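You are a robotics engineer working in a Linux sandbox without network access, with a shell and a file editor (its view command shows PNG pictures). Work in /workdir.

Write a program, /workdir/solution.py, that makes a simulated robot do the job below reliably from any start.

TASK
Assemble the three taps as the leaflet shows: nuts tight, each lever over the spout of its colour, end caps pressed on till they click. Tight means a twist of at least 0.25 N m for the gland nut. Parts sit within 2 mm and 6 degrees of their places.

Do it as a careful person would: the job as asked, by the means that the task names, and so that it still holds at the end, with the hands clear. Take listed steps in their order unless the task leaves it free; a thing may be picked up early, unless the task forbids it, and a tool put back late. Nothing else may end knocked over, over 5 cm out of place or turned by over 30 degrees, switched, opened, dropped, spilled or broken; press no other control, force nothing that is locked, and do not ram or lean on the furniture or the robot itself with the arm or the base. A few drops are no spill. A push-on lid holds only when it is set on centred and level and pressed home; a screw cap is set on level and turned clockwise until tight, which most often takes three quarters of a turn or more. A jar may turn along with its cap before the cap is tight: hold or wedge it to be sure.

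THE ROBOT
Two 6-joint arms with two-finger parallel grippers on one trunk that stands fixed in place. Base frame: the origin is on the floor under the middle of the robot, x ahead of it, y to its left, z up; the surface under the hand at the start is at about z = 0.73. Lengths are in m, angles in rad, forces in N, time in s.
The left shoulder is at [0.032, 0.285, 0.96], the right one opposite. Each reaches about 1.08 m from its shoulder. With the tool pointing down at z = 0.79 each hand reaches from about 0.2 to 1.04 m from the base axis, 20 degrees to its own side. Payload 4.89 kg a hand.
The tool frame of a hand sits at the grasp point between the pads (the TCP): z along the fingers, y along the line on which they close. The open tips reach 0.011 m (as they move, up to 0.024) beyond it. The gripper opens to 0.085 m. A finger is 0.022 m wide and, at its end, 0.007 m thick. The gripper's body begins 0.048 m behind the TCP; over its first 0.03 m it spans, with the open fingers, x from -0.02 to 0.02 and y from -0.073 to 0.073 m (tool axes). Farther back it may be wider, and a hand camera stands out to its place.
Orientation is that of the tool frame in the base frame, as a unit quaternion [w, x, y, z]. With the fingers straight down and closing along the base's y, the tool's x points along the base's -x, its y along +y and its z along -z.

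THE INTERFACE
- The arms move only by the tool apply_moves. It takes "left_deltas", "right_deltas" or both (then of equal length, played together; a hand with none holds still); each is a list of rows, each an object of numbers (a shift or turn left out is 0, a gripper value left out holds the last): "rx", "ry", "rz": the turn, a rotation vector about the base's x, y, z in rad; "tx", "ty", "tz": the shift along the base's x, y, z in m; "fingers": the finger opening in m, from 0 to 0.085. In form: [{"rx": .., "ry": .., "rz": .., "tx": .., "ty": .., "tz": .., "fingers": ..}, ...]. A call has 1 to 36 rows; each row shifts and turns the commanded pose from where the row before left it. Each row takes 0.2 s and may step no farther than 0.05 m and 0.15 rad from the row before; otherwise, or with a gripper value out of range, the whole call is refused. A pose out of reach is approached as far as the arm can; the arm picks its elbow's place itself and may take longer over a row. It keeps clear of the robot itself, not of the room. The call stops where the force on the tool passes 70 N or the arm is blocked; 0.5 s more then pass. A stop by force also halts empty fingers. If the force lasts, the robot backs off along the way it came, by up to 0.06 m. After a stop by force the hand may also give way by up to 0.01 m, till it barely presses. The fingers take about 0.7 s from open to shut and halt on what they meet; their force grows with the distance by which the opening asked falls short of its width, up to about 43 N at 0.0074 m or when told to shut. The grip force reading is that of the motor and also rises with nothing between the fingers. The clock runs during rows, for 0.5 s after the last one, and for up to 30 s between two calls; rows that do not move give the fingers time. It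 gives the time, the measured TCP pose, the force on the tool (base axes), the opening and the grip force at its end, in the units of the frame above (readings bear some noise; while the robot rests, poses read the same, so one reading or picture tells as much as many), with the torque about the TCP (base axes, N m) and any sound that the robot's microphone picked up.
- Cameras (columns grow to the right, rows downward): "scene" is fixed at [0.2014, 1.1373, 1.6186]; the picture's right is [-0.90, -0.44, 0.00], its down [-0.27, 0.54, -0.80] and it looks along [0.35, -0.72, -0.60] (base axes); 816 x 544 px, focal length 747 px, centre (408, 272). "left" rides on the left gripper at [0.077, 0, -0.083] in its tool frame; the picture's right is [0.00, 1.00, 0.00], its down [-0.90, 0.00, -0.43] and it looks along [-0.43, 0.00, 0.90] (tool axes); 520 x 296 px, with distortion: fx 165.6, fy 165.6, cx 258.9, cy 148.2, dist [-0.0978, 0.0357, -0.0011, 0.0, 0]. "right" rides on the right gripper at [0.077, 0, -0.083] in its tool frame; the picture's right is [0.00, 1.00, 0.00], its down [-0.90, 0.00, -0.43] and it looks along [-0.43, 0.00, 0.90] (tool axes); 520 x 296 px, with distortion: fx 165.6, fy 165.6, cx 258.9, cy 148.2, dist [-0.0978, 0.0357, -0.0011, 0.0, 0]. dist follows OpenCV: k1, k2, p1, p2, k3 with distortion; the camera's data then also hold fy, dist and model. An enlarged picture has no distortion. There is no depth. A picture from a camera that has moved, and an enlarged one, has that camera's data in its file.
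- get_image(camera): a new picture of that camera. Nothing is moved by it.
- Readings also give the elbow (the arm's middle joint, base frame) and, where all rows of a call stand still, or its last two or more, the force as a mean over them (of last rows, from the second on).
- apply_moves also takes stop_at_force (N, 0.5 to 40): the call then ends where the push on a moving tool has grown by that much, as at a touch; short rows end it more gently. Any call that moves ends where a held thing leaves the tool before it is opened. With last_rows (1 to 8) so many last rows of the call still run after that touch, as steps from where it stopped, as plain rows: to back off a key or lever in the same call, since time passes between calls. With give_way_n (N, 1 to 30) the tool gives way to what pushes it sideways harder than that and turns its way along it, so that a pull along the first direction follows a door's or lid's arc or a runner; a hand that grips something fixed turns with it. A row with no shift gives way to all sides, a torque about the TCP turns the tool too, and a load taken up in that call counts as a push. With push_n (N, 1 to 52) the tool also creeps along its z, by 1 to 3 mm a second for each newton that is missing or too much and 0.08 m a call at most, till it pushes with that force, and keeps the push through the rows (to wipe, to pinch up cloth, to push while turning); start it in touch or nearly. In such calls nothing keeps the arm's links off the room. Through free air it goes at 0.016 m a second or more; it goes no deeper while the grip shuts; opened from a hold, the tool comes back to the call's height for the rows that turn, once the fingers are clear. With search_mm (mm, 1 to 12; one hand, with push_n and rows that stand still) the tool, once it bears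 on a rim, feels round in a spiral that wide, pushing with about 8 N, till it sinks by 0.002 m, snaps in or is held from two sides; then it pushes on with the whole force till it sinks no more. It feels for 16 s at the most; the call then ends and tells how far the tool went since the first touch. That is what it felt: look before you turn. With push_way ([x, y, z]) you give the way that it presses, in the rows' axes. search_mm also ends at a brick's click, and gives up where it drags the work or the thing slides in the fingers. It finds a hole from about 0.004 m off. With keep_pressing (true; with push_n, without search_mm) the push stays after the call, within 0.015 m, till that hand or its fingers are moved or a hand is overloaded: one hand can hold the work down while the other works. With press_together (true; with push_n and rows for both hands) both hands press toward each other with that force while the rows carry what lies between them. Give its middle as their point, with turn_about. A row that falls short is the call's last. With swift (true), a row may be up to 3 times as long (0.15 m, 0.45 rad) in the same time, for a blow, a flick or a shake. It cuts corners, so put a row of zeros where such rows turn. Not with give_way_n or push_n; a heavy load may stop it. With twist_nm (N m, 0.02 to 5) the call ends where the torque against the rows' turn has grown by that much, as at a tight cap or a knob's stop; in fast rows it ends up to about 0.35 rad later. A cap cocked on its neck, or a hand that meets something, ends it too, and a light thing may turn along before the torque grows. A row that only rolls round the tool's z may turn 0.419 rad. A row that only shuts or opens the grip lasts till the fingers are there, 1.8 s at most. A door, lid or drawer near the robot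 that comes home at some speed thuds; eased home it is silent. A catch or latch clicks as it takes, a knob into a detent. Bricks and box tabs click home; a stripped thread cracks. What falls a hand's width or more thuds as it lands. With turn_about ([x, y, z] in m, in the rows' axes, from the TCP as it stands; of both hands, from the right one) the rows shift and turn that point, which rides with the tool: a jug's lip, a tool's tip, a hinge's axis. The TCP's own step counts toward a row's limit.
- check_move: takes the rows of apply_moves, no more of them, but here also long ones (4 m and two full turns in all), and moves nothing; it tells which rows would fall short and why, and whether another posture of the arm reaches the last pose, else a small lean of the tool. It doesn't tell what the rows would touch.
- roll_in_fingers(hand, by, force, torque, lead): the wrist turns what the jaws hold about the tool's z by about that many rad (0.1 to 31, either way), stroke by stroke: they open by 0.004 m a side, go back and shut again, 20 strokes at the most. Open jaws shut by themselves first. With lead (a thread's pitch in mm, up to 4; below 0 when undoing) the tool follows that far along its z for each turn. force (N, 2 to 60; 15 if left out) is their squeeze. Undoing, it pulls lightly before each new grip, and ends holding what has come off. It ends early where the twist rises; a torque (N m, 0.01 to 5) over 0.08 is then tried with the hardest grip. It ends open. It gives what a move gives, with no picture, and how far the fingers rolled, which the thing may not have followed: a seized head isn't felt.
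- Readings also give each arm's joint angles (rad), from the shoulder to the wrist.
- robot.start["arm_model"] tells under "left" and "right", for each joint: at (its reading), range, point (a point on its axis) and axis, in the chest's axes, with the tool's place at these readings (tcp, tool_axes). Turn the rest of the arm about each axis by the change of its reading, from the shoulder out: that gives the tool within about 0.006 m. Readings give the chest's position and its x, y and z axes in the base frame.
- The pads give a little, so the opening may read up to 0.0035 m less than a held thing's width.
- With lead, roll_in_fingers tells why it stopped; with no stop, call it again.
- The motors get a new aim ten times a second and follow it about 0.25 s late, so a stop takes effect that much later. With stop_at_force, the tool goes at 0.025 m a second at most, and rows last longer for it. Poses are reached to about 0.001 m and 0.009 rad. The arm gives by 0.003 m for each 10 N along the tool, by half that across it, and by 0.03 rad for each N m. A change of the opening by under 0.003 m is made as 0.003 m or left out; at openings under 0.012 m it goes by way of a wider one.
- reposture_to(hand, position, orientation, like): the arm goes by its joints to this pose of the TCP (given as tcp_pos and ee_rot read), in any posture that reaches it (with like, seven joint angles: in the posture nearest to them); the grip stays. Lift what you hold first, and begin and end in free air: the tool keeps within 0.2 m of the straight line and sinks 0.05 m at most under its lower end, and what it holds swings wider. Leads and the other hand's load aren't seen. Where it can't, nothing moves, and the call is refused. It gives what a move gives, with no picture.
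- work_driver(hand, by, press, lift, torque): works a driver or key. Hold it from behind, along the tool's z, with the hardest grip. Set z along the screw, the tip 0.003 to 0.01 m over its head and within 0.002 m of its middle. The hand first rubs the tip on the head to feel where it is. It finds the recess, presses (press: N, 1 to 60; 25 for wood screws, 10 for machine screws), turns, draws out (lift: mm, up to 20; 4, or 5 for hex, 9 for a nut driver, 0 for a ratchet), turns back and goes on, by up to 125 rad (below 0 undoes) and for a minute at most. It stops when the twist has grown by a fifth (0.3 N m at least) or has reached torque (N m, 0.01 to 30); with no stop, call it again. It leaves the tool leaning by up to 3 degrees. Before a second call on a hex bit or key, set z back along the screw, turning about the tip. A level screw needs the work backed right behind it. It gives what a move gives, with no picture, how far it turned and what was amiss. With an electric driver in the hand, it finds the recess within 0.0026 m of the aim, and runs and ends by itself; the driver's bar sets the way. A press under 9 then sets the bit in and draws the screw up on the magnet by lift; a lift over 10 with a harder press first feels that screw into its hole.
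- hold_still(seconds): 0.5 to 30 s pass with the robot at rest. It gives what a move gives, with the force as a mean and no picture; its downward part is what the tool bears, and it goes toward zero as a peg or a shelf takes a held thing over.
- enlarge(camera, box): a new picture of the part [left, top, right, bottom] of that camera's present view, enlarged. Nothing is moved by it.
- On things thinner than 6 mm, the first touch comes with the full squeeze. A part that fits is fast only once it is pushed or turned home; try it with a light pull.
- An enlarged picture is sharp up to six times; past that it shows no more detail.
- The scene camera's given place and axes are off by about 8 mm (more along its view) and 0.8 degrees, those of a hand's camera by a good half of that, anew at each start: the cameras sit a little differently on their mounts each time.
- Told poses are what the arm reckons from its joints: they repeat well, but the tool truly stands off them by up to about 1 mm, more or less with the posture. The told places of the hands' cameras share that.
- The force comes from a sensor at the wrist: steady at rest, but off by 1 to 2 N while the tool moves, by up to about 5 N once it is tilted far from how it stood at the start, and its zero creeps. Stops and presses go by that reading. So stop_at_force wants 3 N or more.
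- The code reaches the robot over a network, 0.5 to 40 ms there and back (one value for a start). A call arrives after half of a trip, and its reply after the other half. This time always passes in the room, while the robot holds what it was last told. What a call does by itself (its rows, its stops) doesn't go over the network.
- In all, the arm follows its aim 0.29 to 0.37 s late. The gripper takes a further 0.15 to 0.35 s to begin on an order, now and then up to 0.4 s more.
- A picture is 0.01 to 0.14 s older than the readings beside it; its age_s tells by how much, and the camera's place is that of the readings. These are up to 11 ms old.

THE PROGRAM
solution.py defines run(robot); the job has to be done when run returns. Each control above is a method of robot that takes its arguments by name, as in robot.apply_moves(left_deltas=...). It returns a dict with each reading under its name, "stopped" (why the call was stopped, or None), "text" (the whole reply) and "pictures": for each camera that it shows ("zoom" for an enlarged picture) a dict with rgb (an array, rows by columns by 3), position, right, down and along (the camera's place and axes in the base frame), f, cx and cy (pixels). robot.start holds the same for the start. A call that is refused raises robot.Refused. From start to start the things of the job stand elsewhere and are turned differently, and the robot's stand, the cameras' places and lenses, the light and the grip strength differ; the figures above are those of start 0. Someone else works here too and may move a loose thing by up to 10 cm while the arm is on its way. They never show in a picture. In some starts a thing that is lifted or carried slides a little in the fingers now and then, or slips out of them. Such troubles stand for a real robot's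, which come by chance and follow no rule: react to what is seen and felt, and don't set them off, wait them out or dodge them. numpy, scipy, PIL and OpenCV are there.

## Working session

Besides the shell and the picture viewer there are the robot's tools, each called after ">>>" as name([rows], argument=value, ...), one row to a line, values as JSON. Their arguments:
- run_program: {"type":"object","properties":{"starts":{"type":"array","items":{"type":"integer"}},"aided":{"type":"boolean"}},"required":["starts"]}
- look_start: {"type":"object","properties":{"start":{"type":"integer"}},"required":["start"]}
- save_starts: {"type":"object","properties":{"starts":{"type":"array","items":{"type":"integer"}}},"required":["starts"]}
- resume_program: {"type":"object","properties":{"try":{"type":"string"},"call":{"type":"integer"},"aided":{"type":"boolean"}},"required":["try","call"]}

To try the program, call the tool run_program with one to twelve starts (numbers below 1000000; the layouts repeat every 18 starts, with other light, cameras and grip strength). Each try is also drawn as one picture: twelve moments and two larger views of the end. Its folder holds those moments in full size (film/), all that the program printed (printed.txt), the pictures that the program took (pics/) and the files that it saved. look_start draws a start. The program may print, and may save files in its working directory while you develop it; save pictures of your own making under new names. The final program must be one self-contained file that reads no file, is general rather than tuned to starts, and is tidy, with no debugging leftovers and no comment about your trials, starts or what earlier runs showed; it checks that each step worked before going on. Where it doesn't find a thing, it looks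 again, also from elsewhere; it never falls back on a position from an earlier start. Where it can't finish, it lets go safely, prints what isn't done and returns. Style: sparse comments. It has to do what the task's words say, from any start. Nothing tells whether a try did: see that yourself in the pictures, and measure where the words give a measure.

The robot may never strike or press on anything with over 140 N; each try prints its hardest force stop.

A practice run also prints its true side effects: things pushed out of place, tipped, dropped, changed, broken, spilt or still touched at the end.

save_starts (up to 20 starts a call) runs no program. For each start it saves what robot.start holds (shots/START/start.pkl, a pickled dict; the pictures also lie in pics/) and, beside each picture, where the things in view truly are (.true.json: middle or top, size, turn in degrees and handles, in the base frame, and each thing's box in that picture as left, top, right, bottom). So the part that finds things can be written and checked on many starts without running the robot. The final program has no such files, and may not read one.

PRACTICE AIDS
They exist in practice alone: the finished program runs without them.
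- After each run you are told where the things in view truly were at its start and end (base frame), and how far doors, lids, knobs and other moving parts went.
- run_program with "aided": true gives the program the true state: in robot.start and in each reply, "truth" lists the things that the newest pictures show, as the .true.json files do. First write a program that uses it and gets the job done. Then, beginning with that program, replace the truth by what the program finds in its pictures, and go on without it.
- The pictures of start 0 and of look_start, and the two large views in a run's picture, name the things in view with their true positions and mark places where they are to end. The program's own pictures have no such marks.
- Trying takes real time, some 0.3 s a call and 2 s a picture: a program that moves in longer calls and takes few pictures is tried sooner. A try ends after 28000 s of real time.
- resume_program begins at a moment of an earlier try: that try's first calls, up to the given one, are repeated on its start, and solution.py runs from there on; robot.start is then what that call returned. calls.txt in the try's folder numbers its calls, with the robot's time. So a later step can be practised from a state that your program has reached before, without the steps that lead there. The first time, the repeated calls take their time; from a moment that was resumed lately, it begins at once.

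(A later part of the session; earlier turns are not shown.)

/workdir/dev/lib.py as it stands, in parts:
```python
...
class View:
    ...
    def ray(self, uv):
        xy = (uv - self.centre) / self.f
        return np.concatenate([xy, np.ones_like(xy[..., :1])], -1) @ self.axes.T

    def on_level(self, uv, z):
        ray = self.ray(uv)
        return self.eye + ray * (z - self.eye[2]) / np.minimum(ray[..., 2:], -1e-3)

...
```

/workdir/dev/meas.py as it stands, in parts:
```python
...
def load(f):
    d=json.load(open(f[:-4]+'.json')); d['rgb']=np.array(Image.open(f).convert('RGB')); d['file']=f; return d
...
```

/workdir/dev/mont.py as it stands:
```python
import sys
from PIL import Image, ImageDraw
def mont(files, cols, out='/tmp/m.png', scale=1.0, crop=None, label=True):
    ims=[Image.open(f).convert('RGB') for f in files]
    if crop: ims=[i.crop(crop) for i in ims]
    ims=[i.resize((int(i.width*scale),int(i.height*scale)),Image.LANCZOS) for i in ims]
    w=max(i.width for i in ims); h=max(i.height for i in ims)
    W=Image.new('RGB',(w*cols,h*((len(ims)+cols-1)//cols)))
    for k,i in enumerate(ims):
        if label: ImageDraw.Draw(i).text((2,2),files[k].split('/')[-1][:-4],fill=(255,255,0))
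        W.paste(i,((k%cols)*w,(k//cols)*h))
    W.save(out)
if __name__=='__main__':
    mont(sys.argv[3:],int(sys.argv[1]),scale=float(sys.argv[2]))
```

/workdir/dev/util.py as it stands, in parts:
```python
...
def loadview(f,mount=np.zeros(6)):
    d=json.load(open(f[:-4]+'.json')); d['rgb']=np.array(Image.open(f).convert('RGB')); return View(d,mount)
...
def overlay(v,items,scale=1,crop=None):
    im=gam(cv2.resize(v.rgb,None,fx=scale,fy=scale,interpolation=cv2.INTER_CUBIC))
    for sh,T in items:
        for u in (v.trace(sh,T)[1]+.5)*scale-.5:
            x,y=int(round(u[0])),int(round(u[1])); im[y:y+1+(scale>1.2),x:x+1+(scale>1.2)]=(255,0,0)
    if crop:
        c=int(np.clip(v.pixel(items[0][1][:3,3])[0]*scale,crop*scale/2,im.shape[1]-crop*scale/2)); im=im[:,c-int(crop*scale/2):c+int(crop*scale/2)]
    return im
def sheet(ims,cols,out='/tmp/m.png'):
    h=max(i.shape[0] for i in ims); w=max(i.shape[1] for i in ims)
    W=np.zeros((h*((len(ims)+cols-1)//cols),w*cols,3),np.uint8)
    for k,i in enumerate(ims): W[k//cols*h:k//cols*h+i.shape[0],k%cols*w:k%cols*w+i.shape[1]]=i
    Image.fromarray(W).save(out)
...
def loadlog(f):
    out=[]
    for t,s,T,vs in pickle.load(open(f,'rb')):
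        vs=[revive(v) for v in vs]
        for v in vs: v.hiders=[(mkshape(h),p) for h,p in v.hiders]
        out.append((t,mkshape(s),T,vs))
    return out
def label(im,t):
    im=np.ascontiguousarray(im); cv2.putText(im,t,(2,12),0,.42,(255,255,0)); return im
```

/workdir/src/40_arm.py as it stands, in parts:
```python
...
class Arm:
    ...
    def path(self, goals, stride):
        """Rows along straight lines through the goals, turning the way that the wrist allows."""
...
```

```bash
cd /workdir && cat /tmp/t.py; cat dev/util.py dev/build.sh; cat runs/010_start9/printed.txt | cut -c1-260
```

```text
import pickle
np.set_printoptions(precision=2,suppress=True,linewidth=200,legacy='1.25')
LOG=[]
def tilts(T,amounts=(12,24)):
    return [T]+[pose(T[:3,3],turn(a*DEG*along(k*math.pi/4))@T[:3,:3]) for a in amounts for k in range(8)]
def keep(tag,shape,T,views):
    LOG.append((tag,shape,T,[{**v.__dict__,'smooth':None,'fields':{},'rgb':v.rgb.astype(np.uint8)} for v in views]))
    pickle.dump([(t,s.__dict__,T,[{**v,'hiders':[(h.__dict__,p) for h,p in v['hiders']]} for v in vs]) for t,s,T,vs in LOG],open('log.pkl','wb'))
def run(robot):
    R=dict(robot.start); L=Arm(robot,R,'left'); Rt=Arm(robot,R,'right')
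    Rt.go(pose([0.45,-0.55,1.05],downward(0)))
    L.mount=np.array([1.47,-2.12,5.68,0.84,-4.61,-5.87])*MM
    rim=pose([.6419,.36315,.8252],spin(82.2*DEG))
    def st(tag,s=None,H=None):
        f=(L.tool@H)[:3,3]-rim[:3,3] if H is not None else L.tool[:3,3]
        print('   ',tag,R['clock'],f*1000,'F',L.reading('wrist_force'),'M',L.reading('moment'),L.opening,L.reading('gripper_force'),s)
        extra=[l for l in R['text'].split('\n') if not l.startswith(('left_','right_','chest','clock','left joints','stopped in row'))]
        if extra: print('      ',extra)
    def high(): return pose(np.r_[L.tool[:2,3],0.96],L.tool[:3,:3])
    for name,shape,P,yaw,h,w,tip,entry,seat in (
        ('cart',CARTRIDGE,[.811,.322],92,72,16,30,0,-28),('ring',RING,[.772,.458],0,8,29,1.7,45,0),('nut',NUT,[.513,.524],0,20,43,3,45,0),
        ('collar',COLLAR,[.805,.025],0,11,38,1.7,45,8),('lever',LEVER,[.7361,.0372],-55,13,27,2,45,23),('cap',CAP,[.635,.11],0,11,19.4,2,45,37)):
        print(name)
        P=np.r_[P,.7373 if name!='nut' else .735]; G=pose(P,spin(yaw*DEG))
        face={'cart':92-90-0,'lever':-55+90,'nut':0}.get(name,0)*DEG
        vs=[]
        A=pose(P+spin(face)@[0.06,0,0.06+h*MM],downward(face))
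        L.go(high(),pose(np.r_[A[:2,3],.96],A[:3,:3]),A,fingers=0.085); vs.append(L.look(P+h*MM/2*UP,0.04))
        L.go(pose(P+[0,0,0.05+h*MM],downward(face))); vs.append(L.look(P+h*MM/2*UP,0.04))
        T,s=locate(shape,tilts(G) if name=='nut' else [G],vs,0.008,[.02]*3+[.3 if name=='nut' else .003]*2+[.2 if name in('cart','lever') else .001]); print('  at',T[:3,3]*1000,T[:3,2],heading(T[:3,0])/DEG,s); keep(name,shape,T,vs)
        if name in('cart','lever'): face=heading(T[:3,0])+(-1 if name=='cart' else 1)*math.pi/2
        ax=aligning(UP,T[:3,2])@downward(face); Gp=pose(carry(T,[0,0,tip*MM+tip_reach(w*MM)]),ax)
        L.go(shifted(Gp,T[:3,2]*(0.004+(h-tip)*MM)),fingers=(w+14)*MM); L.rows([{}]*2)
        s=L.go(Gp,stride=0.004,stop_at_force=6); st('down',s)
        if name=='ring':
            for o in (0.031,0.028,0.025): L.grip(o); st('grip')
            L.grip(0.028); st('grip')
        else: L.grip(0); st('grip')
        H0=inverse(L.tool)@T
        L.go(shifted(L.tool,0.01*UP),high()); st('lifted')
        want=rim@pose([0,0,0]); 
        H=H0
        face=rim[:3,:3]@[0,-1,0]
        def goal(z,H,tgt):
            if name in('cart','lever'): return tgt@pose([0,0,z])@inverse(H)
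            Hh=aligning(-UP,H[:3,2]); ax=downward(heading(face))@Hh.T
            return pose(tgt[:3,3]+z*UP-ax@H[:3,3],ax)
        tg=rim if name!='lever' else rim
        if name=='lever' and not L.reaches(goal(0.1,H,tg)): print('unreachable')
        g=goal(entry*MM+0.045,H,tg); L.go(pose(np.r_[g[:2,3],max(.96,g[2,3])],g[:3,:3]),g)
        v=L.look(carry(L.tool@H,[0,0,h*MM/2]),0.035 if name!='cart' else 0.04)
        T,s=locate(shape,[L.tool@H],[v],0.005,[.003]*3+[.03]*2+[.05 if name in('cart','lever') else .001]); H=inverse(L.tool)@T; keep(name+' held',shape,T,[v])
        print('  held',(H[:3,3]-H0[:3,3])*1000,H[:3,3]*1000,turn_vector(inverse(H0)@H)/DEG,s)
        if name=='cart':
            v=L.look(rim[:3,3],0.028); v.hiders.append((shape,T)); tg,s=locate(RIM,[rim],[v],0.005,[.01,.01,.0003,.001,.001,.001]); keep('rim',RIM,tg,[v])
        else:
            C=rim@pose([0,0,-0.028]); sh=Shape(tubes=[(0,7.9,26,50.5),(0,2.8,64.5,72.4)],blocks=[(-3.8,3.8,-3.8,3.8,50,64.9)],lines=SPINDLE if name!='cap' else [SPINDLE[2],SPINDLE[3]],walls=[(2.8,65,71)])
            v=L.look(carry(C,[0,0,.055]),0.028); v.hiders.append((shape,T)); tg,s=locate(sh,[C],[v],0.005,[.01,.01,.001,.001,.001,.05]); keep('spindle',sh,tg,[v]); tg=tg@pose([0,0,.028])
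        print('  target',(tg[:3,3]-rim[:3,3])*1000,heading(tg[:3,0])/DEG,s); tg[2,3]=rim[2,3]
        L.settle(goal(entry*MM+0.004,H,tg),H[:3,3]); st('hover',None,H)
        n=int((entry-seat+4+12)/2)
        s=L.rows([row([0,0,-0.002])]*n,stop_at_force=5); st('descend',s,H)
        s=L.rows([{}]*4,push_n=8); st('push8',s,H)
        if name=='nut':
            for k in range(3):
                o=L.call('roll_in_fingers',hand='left',by=12,force=25,torque=0.35,lead=2); st('roll',o['stopped'],H)
                if 'twist' in o['text'] or 'tight' in o['text']: break
        if name in('lever','cap'):
            s=L.rows([{}]*4,push_n=14); st('push14',s,H)
        L.grip((w+12)*MM); st('open',None,H)
        L.go(shifted(L.tool,0.06*UP))
        if name=='cap':
            L.grip(0); L.go(pose(tg[:3,3]+(0.056+0.024)*UP,L.tool[:3,:3])); s=L.rows([row([0,0,-0.001])]*20,stop_at_force=4); st('touch',s,pose([0,0,.024]))
            for f in (10,20,30,40): s=L.rows([{}]*5,push_n=f); st('push%d'%f,s,pose([0,0,.024]))
            L.go(shifted(L.tool,0.06*UP))
        v=L.look(rim[:3,3]+0.02*UP,0.04); keep(name+' done',RIM,rim,[v])
    L.go(high(),fingers=0.085)
    for f in (0,1.57):
        L.go(pose(rim[:3,3]+spin(f)@[-0.06,0,0.06],downward(f,0.8))); v=L.look(rim[:3,3]+0.02*UP,0.04); keep('side',RIM,rim,[v])
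import sys,pickle,json,glob,time; sys.path.insert(0,'/workdir/dev')
from lib import *
from PIL import Image
np.set_printoptions(precision=2,suppress=True,linewidth=160,legacy='1.25')
def revive(d):
    v=View.__new__(View); v.__dict__=dict(d); v.rgb=v.rgb.astype(np.float32); v.smooth=cv2.GaussianBlur(v.rgb,(0,0),0.8); v.fields={}; return v
def loadview(f,mount=np.zeros(6)):
    d=json.load(open(f[:-4]+'.json')); d['rgb']=np.array(Image.open(f).convert('RGB')); return View(d,mount)
def gam(im,g=0.7): return (255*(np.clip(im,0,255)/255.)**g).astype(np.uint8)
def overlay(v,items,scale=1,crop=None):
    im=gam(cv2.resize(v.rgb,None,fx=scale,fy=scale,interpolation=cv2.INTER_CUBIC))
    for sh,T in items:
        for u in (v.trace(sh,T)[1]+.5)*scale-.5:
            x,y=int(round(u[0])),int(round(u[1])); im[y:y+1+(scale>1.2),x:x+1+(scale>1.2)]=(255,0,0)
    if crop:
        c=int(np.clip(v.pixel(items[0][1][:3,3])[0]*scale,crop*scale/2,im.shape[1]-crop*scale/2)); im=im[:,c-int(crop*scale/2):c+int(crop*scale/2)]
    return im
def sheet(ims,cols,out='/tmp/m.png'):
    h=max(i.shape[0] for i in ims); w=max(i.shape[1] for i in ims)
    W=np.zeros((h*((len(ims)+cols-1)//cols),w*cols,3),np.uint8)
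    for k,i in enumerate(ims): W[k//cols*h:k//cols*h+i.shape[0],k%cols*w:k%cols*w+i.shape[1]]=i
    Image.fromarray(W).save(out)
def tilts(T,amounts=(12,24)):
    return [T]+[pose(T[:3,3],turn(a*DEG*along(k*math.pi/4))@T[:3,:3]) for a in amounts for k in range(8)]
def mkshape(d):
    s=Shape.__new__(Shape); s.__dict__=d; return s
def loadlog(f):
    out=[]
    for t,s,T,vs in pickle.load(open(f,'rb')):
        vs=[revive(v) for v in vs]
        for v in vs: v.hiders=[(mkshape(h),p) for h,p in v.hiders]
        out.append((t,mkshape(s),T,vs))
    return out
def label(im,t):
    im=np.ascontiguousarray(im); cv2.putText(im,t,(2,12),0,.42,(255,255,0)); return im
#!/bin/bash
# build.sh [extra dev files...] : concatenates src (+ extras) into solution.py
cd /workdir; cat src/*.py > dev/lib.py; cat dev/lib.py "$@" > solution.py; python3 -m py_compile solution.py
cart
  at [810.   322.44 736.03] [0. 0. 1.] 92.42411543396493 0.66482675
    down 12.2 [809.8 322.3 790.2] F [0.5 0.1 1.1] M [-0.01  0.07  0.01] 0.03 0.0 None
    grip 13.6 [809.8 322.2 790.2] F [ 0.8 -0.5  1. ] M [0.03 0.13 0.01] 0.0159 40.6 None
    lifted 15.3 [809.5 322.2 959.2] F [ 0.3  0.  -0.4] M [0.   0.05 0.  ] 0.0159 41.1 None
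  held [-0.96 -0.55 -0.23] [-1.08  0.01 53.93] [-0.12  0.17  0.35] 0.63255304
  target [ 0.12 -0.11  0.01] 82.20000000003604 0.8822434
    hover 20.1 [ 0.45 -0.01  3.87] F [0.7 0.4 0.1] M [-0.06  0.09  0.01] 0.0159 41.0 None
    descend 24.3 [  0.76  -0.11 -27.23] F [ 0.9 -0.1  1.3] M [0.02 0.08 0.  ] 0.0159 41.3 stopped in row 18 (left hand): the force on the tool changed by as much as was asked; the commanded pose now lies on the row's line, as far along as the tool got
    push8 25.7 [  0.86  -0.11 -27.33] F [-1.1 -0.1  7.6] M [0.02 0.11 0.01] 0.0159 41.1 None
    open 27.4 [  0.86  -0.11 -27.23] F [0.1 0.1 0.7] M [-0.01  0.03  0.01] 0.0278 0.2 None
ring
  at [771.21 458.5  736.12] [ 0. -0.  1.] 4.4951247175866377e-07 0.66584307
    down 36.2 [771.7 458.9 761. ] F [0.3 0.1 1.2] M [-0.01  0.05  0.01] 0.0429 0.0 None
    grip 37.4 [771.8 459.1 761.5] F [0.4 0.7 1.5] M [0.04 0.09 0.02] 0.0311 0.5 None
    grip 38.8 [771.2 458.1 761.6] F [-0.1  0.   1.2] M [-0.01  0.05  0.01] 0.0285 1.0 None
    grip 40.1 [771.6 458.6 761.8] F [0.9 1.7 2.7] M [0.03 0.02 0.  ] 0.0255 5.2 None
    grip 41.5 [771.5 458.2 761.6] F [-0.2 -1.2  2.5] M [ 0.    0.07 -0.01] 0.0285 0.3 None
    lifted 43.4 [771.  458.7 959.3] F [ 0.3 -0.3  0.3] M [ 0.05  0.05 -0.01] 0.0285 0.2 None
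  held [ 0.5  -0.26  0.23] [ 0.79  0.04 25.71] [ 0.04 -0.09 -0.  ] 0.0943521
  target [0.16 0.28 0.33] 81.19681283477271 0.7061333
    hover 49.0 [ 0.91  0.1  49.5 ] F [-0.1  0.2  0.9] M [-0.05 -0.01  0.01] 0.0285 0.2 None
    descend 55.3 [ 0.71 -0.1  -1.4 ] F [-0.1 -0.3  1.4] M [ 0.03 -0.01  0.01] 0.0285 0.4 stopped in row 29 (left hand): the force on the tool changed by as much as was asked; the commanded pose now lies on the row's line, as far along as the tool got
    push8 56.7 [ 0.71 -0.06 -1.61] F [ 0.7 -0.8  6.5] M [-0.07  0.03  0.01] 0.0289 1.1 None
    open 58.3 [ 0.71  0.04 -1.51] F [0.  0.1 1.1] M [-0.04  0.01  0.01] 0.0414 0.1 None
nut
  at [513.28 524.42 733.78] [-0.19 -0.    0.98] 0.0013343549352408419 0.8264124
    down 67.9 [508.7 524.8 757.7] F [ 0.4 -0.9  1.4] M [0.12 0.11 0.05] 0.0573 0.0 None
    grip 69.7 [508.6 524.8 757.8] F [ 0.6 -0.6  1.6] M [0.07 0.16 0.03] 0.0422 40.3 None
    lifted 71.6 [508.3 524.4 960. ] F [-0.3 -0.2  0.5] M [0.02 0.02 0.  ] 0.0422 40.0 None
  held [-0.89  0.82 -0.4 ] [-0.84  0.23 24.07] [ 0.63 -0.89  0.  ] 0.69067067
  target [0.06 0.   0.07] 79.87553395781065 0.7008222
    hover 74.4 [-0.17  0.25 49.02] F [ 0.3 -0.4 -0.6] M [0.04 0.06 0.01] 0.0422 40.1 None
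    descend 80.5 [ 0.33  0.4  -2.98] F [ 0.6 -0.1  0.8] M [-0.03  0.02  0.  ] 0.0414 39.9 stopped in row 28 (left hand): the force on the tool changed by as much as was asked; the commanded pose now lies on the row's line, as far along as the tool got
    push8 82.0 [ 0.28  0.4  -2.98] F [-1.2  0.4  8.3] M [-0.07  0.1   0.02] 0.0414 39.6 None
    roll 138.5 [ 2.14  0.87 -5.88] F [0.2 0.2 0.5] M [-0.03  0.03 -0.01] 0.0629 0.1 None
       ['fingers rolled: 12.008', 'strokes: 6']
    roll 179.6 [ 1.61  0.32 -6.98] F [ 0.9 -0.4  0.7] M [0.06 0.13 0.  ] 0.0625 0.1 the twist at the wrist rose to the torque asked for
       ['fingers rolled: 6.51', 'strokes: 5', 'stopped: the twist at the wrist rose to the torque asked for']
    open 180.8 [ 1.61  0.32 -6.98] F [ 0.7 -0.2  0.5] M [ 0.03  0.1  -0.01] 0.0555 0.1 None
collar
  at [803.19  25.22 738.53] [0. 0. 1.] -8.015456372422037e-07 0.79147303
    down 192.2 [803.4  25.1 762.4] F [0.2 0.  0.4] M [0.   0.03 0.01] 0.0525 0.0 None
    grip 194.2 [803.5  25.2 762.5] F [ 0.4 -0.2  0.5] M [0.01 0.06 0.01] 0.0366 41.2 None
    lifted 196.1 [803.2  25.3 960. ] F [ 1.  -0.4  0.1] M [ 0.06  0.15 -0.01] 0.0366 40.9 None
  held [-1.28  0.04  1.09] [-1.01  0.06 25.06] [-0.07 -0.44 -0.  ] 0.7378223
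  target [ 0.19 -0.27  0.52] 79.43833551893144 0.7000308
    hover 201.8 [ 0.47 -0.16 48.93] F [ 0.6 -0.6  0.4] M [0.09 0.09 0.  ] 0.0366 40.6 None
    descend 206.4 [ 0.57 -0.06 12.53] F [-0.2 -0.3  2.1] M [0.03 0.01 0.01] 0.0366 40.5 stopped in row 21 (left hand): the force on the tool changed by as much as was asked; the commanded pose now lies on the row's line, as far along as the tool got
    push8 207.8 [ 0.77 -0.12 12.33] F [-2.3  0.1  7.9] M [-0.04 -0.11 -0.01] 0.0366 41.4 None
    open 209.5 [ 0.77 -0.12 12.43] F [ 0.3 -0.5  0.8] M [0.06 0.05 0.01] 0.0496 0.0 None
lever
  at [736.07  37.19 735.66] [-0. -0.  1.] -55.22437850957732 0.82419205
    down 218.9 [736.2  37.7 761.5] F [ 0.1 -0.3  0.7] M [0.03 0.02 0.02] 0.0407 0.1 None
    grip 220.3 [736.3  37.7 761.9] F [ 0.3 -0.3  1.6] M [0.   0.05 0.01] 0.0274 41.2 None
    lifted 222.2 [736.   37.6 959. ] F [ 0.7 -0.3  0.1] M [ 0.05  0.1  -0.02] 0.0274 41.5 None
  held [-2.88  0.44 -1.32] [-2.41  0.15 24.92] [0.74 0.13 0.56] 0.6575651
  target [-0.  0. -0.] 82.2 0.0
    hover 230.8 [-1.01 -0.75 48.85] F [ 0.8 -0.4 -0.2] M [0.05 0.14 0.  ] 0.0274 40.4 None
    descend 234.1 [-0.51 -0.55 24.85] F [ 0.  -0.3  1.5] M [0.06 0.06 0.  ] 0.0274 41.0 stopped in row 14 (left hand): the force on the tool changed by as much as was asked; the commanded pose now lies on the row's line, as far along as the tool got
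    push8 235.6 [-0.41 -0.4  24.65] F [-1.  -0.1  7.4] M [ 0.03  0.11 -0.01] 0.0274 40.8 None
    push14 237.0 [-0.11 -0.6  24.65] F [-2.  -0.2 12.4] M [0.   0.15 0.  ] 0.0274 40.8 None
    open 238.6 [-0.31 -0.65 24.75] F [ 0.4 -0.3  0.8] M [0.04 0.06 0.  ] 0.0389 0.1 None
cap
  at [633.93 110.25 736.71] [-0.  0.  1.] 8.781721596037097e-08 0.6658444
    down 251.0 [633.9 110.5 762.7] F [ 0.6 -0.6  0.6] M [0.1  0.08 0.01] 0.0333 0.2 None
    grip 252.4 [633.9 110.5 762.6] F [ 0.7 -0.8  0.5] M [0.11 0.12 0.01] 0.0189 41.2 None
    lifted 254.2 [634.1 110.3 960.1] F [-0.2 -0.3 -0.2] M [ 0.04 -0.04 -0.01] 0.0189 40.8 None
  held [-1.15  0.24  0.31] [-1.17 -0.07 26.2 ] [-0.07 -0.24  0.  ] 0.6726565
  target [ 0.58 -0.24  0.35] 82.20938637830899 0.47022417
    hover 258.3 [ 0.59 -0.02 48.39] F [ 0.6 -0.1 -0.1] M [-0.01  0.08 -0.01] 0.0189 40.8 None
    descend 260.4 [ 1.29  0.08 39.09] F [ 0.6 -0.1  2. ] M [0.   0.06 0.01] 0.0189 40.3 stopped in row 8 (left hand): the force on the tool changed by as much as was asked; the commanded pose now lies on the row's line, as far along as the tool got
    push8 261.8 [ 1.69 -0.02 38.89] F [-0.1 -0.3  7.2] M [0.03 0.07 0.01] 0.0189 40.9 None
    push14 263.2 [ 2.54  0.17 38.69] F [-0.8 -0.5 14.1] M [0.   0.06 0.01] 0.0189 41.1 None
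    open 264.9 [ 2.14  0.17 38.09] F [ 0.7 -0.7  0.7] M [0.09 0.11 0.  ] 0.0314 0.1 None
    touch 270.1 [ 1.   -0.69 51.6 ] F [ 0.2 -0.1  0.9] M [0.02 0.07 0.01] 0.0 31.1 stopped in row 8 (left hand): the force on the tool changed by as much as was asked; the commanded pose now lies on the row's line, as far along as the tool got
    push10 271.8 [ 1.5  -0.55 51.3 ] F [-0.5 -0.6 10.8] M [0.07 0.06 0.01] 0.0 31.2 None
    push20 273.4 [ 1.5  -0.46 50.  ] F [-0.7 -0.9 20.3] M [0.02 0.08 0.01] 0.0 30.8 None
       ['heard: snap']
    push30 275.0 [ 1.8  -0.46 49.9 ] F [-2.7 -0.6 29.4] M [-0.01  0.16  0.  ] 0.0 30.6 None
    push40 276.6 [ 2.   -0.31 49.7 ] F [-4.9 -0.9 40.2] M [ 0.05  0.24 -0.01] 0.0 31.4 None
```

```bash
cd /workdir && cat > /tmp/v.py <<'E'
import sys; sys.path.insert(0,'/workdir/dev')
from util import *
L=loadlog('runs/010_start9/log.pkl')
print([(t,len(v)) for t,s,T,v in L])
ims=[]
for t,s,T,vs in L:
    if 'held' in t or 'done' in t or t in('side',) or t=='spindle':
        v=vs[0]; print(t,v.rgb.shape)
        ims.append(label(cv2.resize(overlay(v,[(s,T)]),(400,228),interpolation=cv2.INTER_AREA),t))
sheet(ims,4)
E
python3 /tmp/v.py
```

```text
[('cart', 2), ('cart held', 1), ('rim', 1), ('cart done', 1), ('ring', 2), ('ring held', 1), ('spindle', 1), ('ring done', 1), ('nut', 2), ('nut held', 1), ('spindle', 1), ('nut done', 1), ('collar', 2), ('collar held', 1), ('spindle', 1), ('collar done', 1), ('lever', 2), ('lever held', 1), ('spindle', 1), ('lever done', 1), ('cap', 2), ('cap held', 1), ('spindle', 1), ('cap done', 1), ('side', 1), ('side', 1)]
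cart held (295, 520, 3)
cart done (295, 520, 3)
ring held (295, 520, 3)
spindle (295, 520, 3)
ring done (295, 520, 3)
nut held (295, 520, 3)
spindle (295, 520, 3)
nut done (295, 520, 3)
collar held (295, 520, 3)
spindle (295, 520, 3)
collar done (295, 520, 3)
lever held (295, 520, 3)
spindle (295, 520, 3)
lever done (295, 520, 3)
cap held (295, 520, 3)
spindle (295, 520, 3)
cap done (295, 520, 3)
side (295, 520, 3)
side (295, 520, 3)
```

View /tmp/m.png

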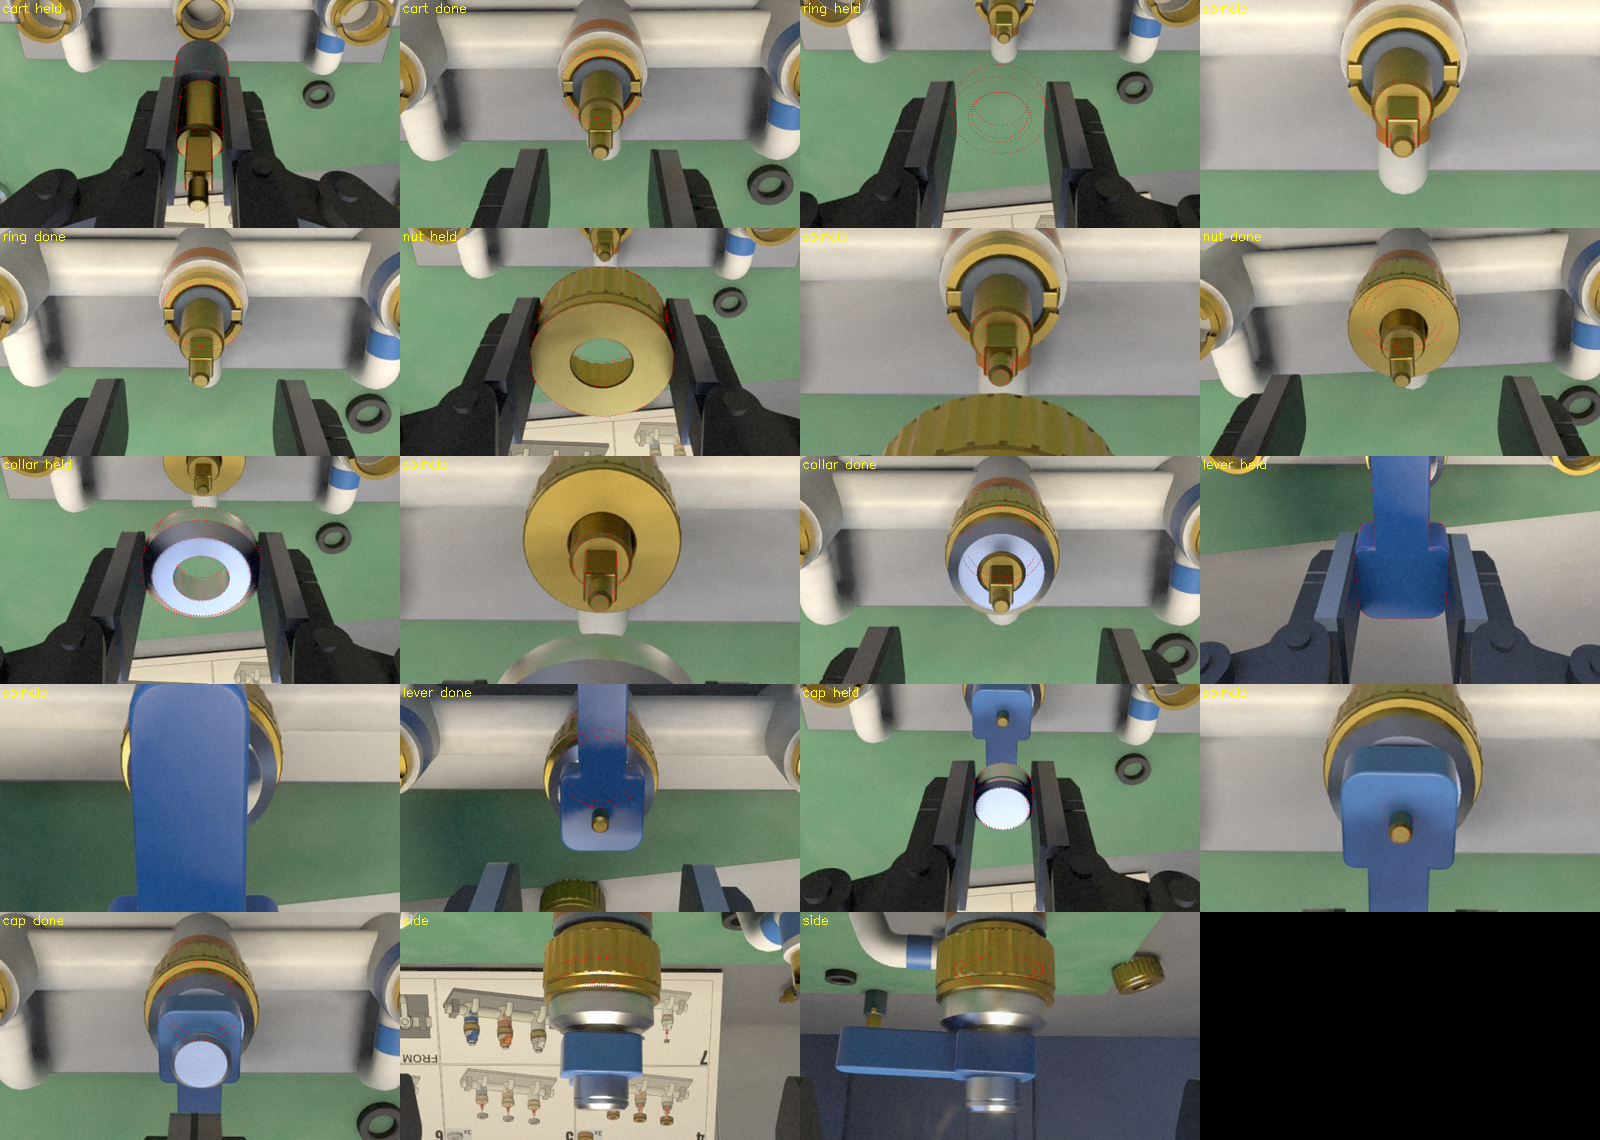

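```bash
cd /workdir && ls runs/ runs/007_start9 runs/007_start9/pics | head -70; python3 - <<'E'
import json
d=json.load(open('shots/9/pics/000_scene.true.json')) if False else None
import glob
f=glob.glob('shots/9/**/*scene*true.json',recursive=True); print(f)
d=json.load(open(f[0])); print(json.dumps(d)[:1500])
E
```

```text
runs/:
002_start2
003_start2
004_start2
006_start6
007_start11
007_start12
007_start15
007_start3
007_start6
007_start9
008_start9
009_start9
010_start9

runs/007_start9:
calls.txt
film
film.png
pics
printed.txt
solution.py

runs/007_start9/pics:
000_left.json
000_left.png
000_right.json
000_right.png
000_scene.json
000_scene.png
001_zoom.json
001_zoom.png
002_zoom.json
002_zoom.png
005_zoom.json
005_zoom.png
008_zoom.json
008_zoom.png
010_zoom.json
010_zoom.png
012_zoom.json
012_zoom.png
015_zoom.json
015_zoom.png
017_zoom.json
017_zoom.png
019_zoom.json
019_zoom.png
022_zoom.json
022_zoom.png
024_zoom.json
024_zoom.png
028_zoom.json
028_zoom.png
030_zoom.json
030_zoom.png
033_zoom.json
033_zoom.png
['shots/9/pics/000_scene.true.json']
{"time_s": 0.0, "things": [{"name": "tap bar", "centre": [0.658, 0.361, 0.782], "size": [0.33, 0.12, 0.088], "yaw": 82.0, "tilt": 0, "foot_top_z": [0.738, 0.826], "box": [279, 237, 411, 345]}, {"name": "tap cartridge", "centre": [0.811, 0.322, 0.774], "size": [0.032, 0.024, 0.072], "yaw": 92.0, "tilt": 0, "foot_top_z": [0.738, 0.81], "box": [428, 256, 444, 302]}, {"name": "sealing ring", "centre": [0.772, 0.458, 0.742], "size": [0.028, 0.028, 0.008], "yaw": 126.0, "tilt": 0, "foot_top_z": [0.738, 0.746], "box": [369, 276, 385, 285]}, {"name": "chrome collar", "centre": [0.805, 0.025, 0.743], "size": [0.037, 0.037, 0.011], "yaw": -90.0, "tilt": 0, "foot_top_z": [0.738, 0.749], "box": [538, 351, 570, 369]}, {"name":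 "white lever", "centre": [0.724, -0.054, 0.745], "size": [0.027, 0.066, 0.014], "yaw": -41.0, "tilt": 0, "foot_top_z": [0.738, 0.751], "box": [531, 377, 556, 414]}, {"name": "tap cartridge", "centre": [0.778, 0.693, 0.774], "size": [0.032, 0.024, 0.072], "yaw": 79.0, "tilt": 0, "foot_top_z": [0.738, 0.81], "box": [322, 219, 334, 253]}, {"name": "sealing ring", "centre": [0.649, 0.641, 0.742], "size": [0.028, 0.028, 0.008], "yaw": -34.0, "tilt": 0, "foot_top_z": [0.738, 0.746], "box": [266, 261, 282, 269]}, {"name": "chrome collar", "centre": [0.821, -0.069, 0.743], "size": [0.037, 0.037, 0.011], "yaw": -128.0, "tilt": 0, "foot_top_z": [0.738, 0.749], "box": [601, 374, 637, 395]}, {"name": "orange lever", "centre": [0.652, -0.227, 0.743], "size": [0.027, 0.066, 0.014
```

```bash
cd /workdir && python3 dev/mont.py 4 0.77 $(ls runs/007_start9/pics/*zoom*.png | tail -12)
```

```text
(no output)
```

View /tmp/m.png

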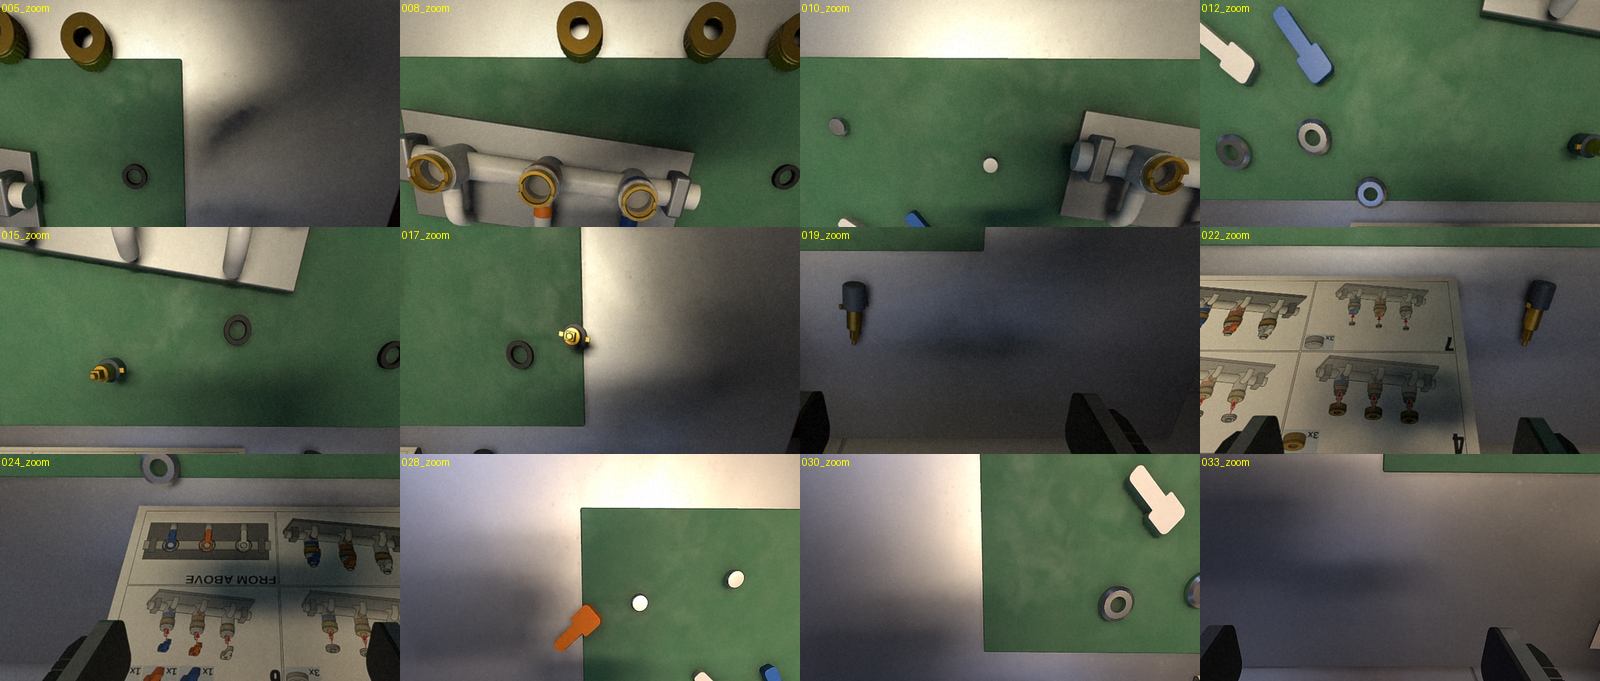

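```bash
cd /workdir && cat > /tmp/v.py <<'E'
import sys; sys.path.insert(0,'/workdir/dev')
from util import *
v=loadview('runs/007_start9/pics/024_zoom.png')
a=np.array([140,506-454])/.77; b=np.array([107,623-454])/.77
A=v.on_level(a,0.73); r=v.ray(b); t=(A[1]-v.eye[1])/r[1]; B=v.eye+t*r; print(A,B,v.eye,math.degrees(math.atan2(B[2]-A[2],B[0]-A[0])))
v=loadview('runs/007_start9/pics/022_zoom.png')
a=np.array([1457-1200,276-227])/.77; b=np.array([1490-1200,450-227])/.77
A=v.on_level(a,0.73); r=v.ray(b); t=(A[1]-v.eye[1])/r[1]; B=v.eye+t*r; print(A,B,v.eye,math.degrees(math.atan2(B[2]-A[2],B[0]-A[0])))
E
python3 /tmp/v.py; ls runs/010_start9/film; python3 -c "
from PIL import Image
import glob
f=sorted(glob.glob('/workdir/runs/010_start9/film/*'))
print(Image.open(f[0]).size)
"; python3 dev/mont.py 2 0.95 runs/010_start9/film/$(ls runs/010_start9/film | sed -n 3p) runs/010_start9/film/$(ls runs/010_start9/film | sed -n 9p)
```

```text
[0.91 0.05 0.73] [0.98 0.05 0.85] [0.81 0.18 1.06] 60.99327034734348
[0.91 0.48 0.73] [0.99 0.48 0.9 ] [0.84 0.42 1.06] 65.60560738005131
00_0s.png
01_12s.png
02_24s.png
03_43s.png
04_55s.png
05_68s.png
06_81s.png
07_180s.png
08_201s.png
09_239s.png
10_266s.png
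11_284s.png
(640, 400)
```

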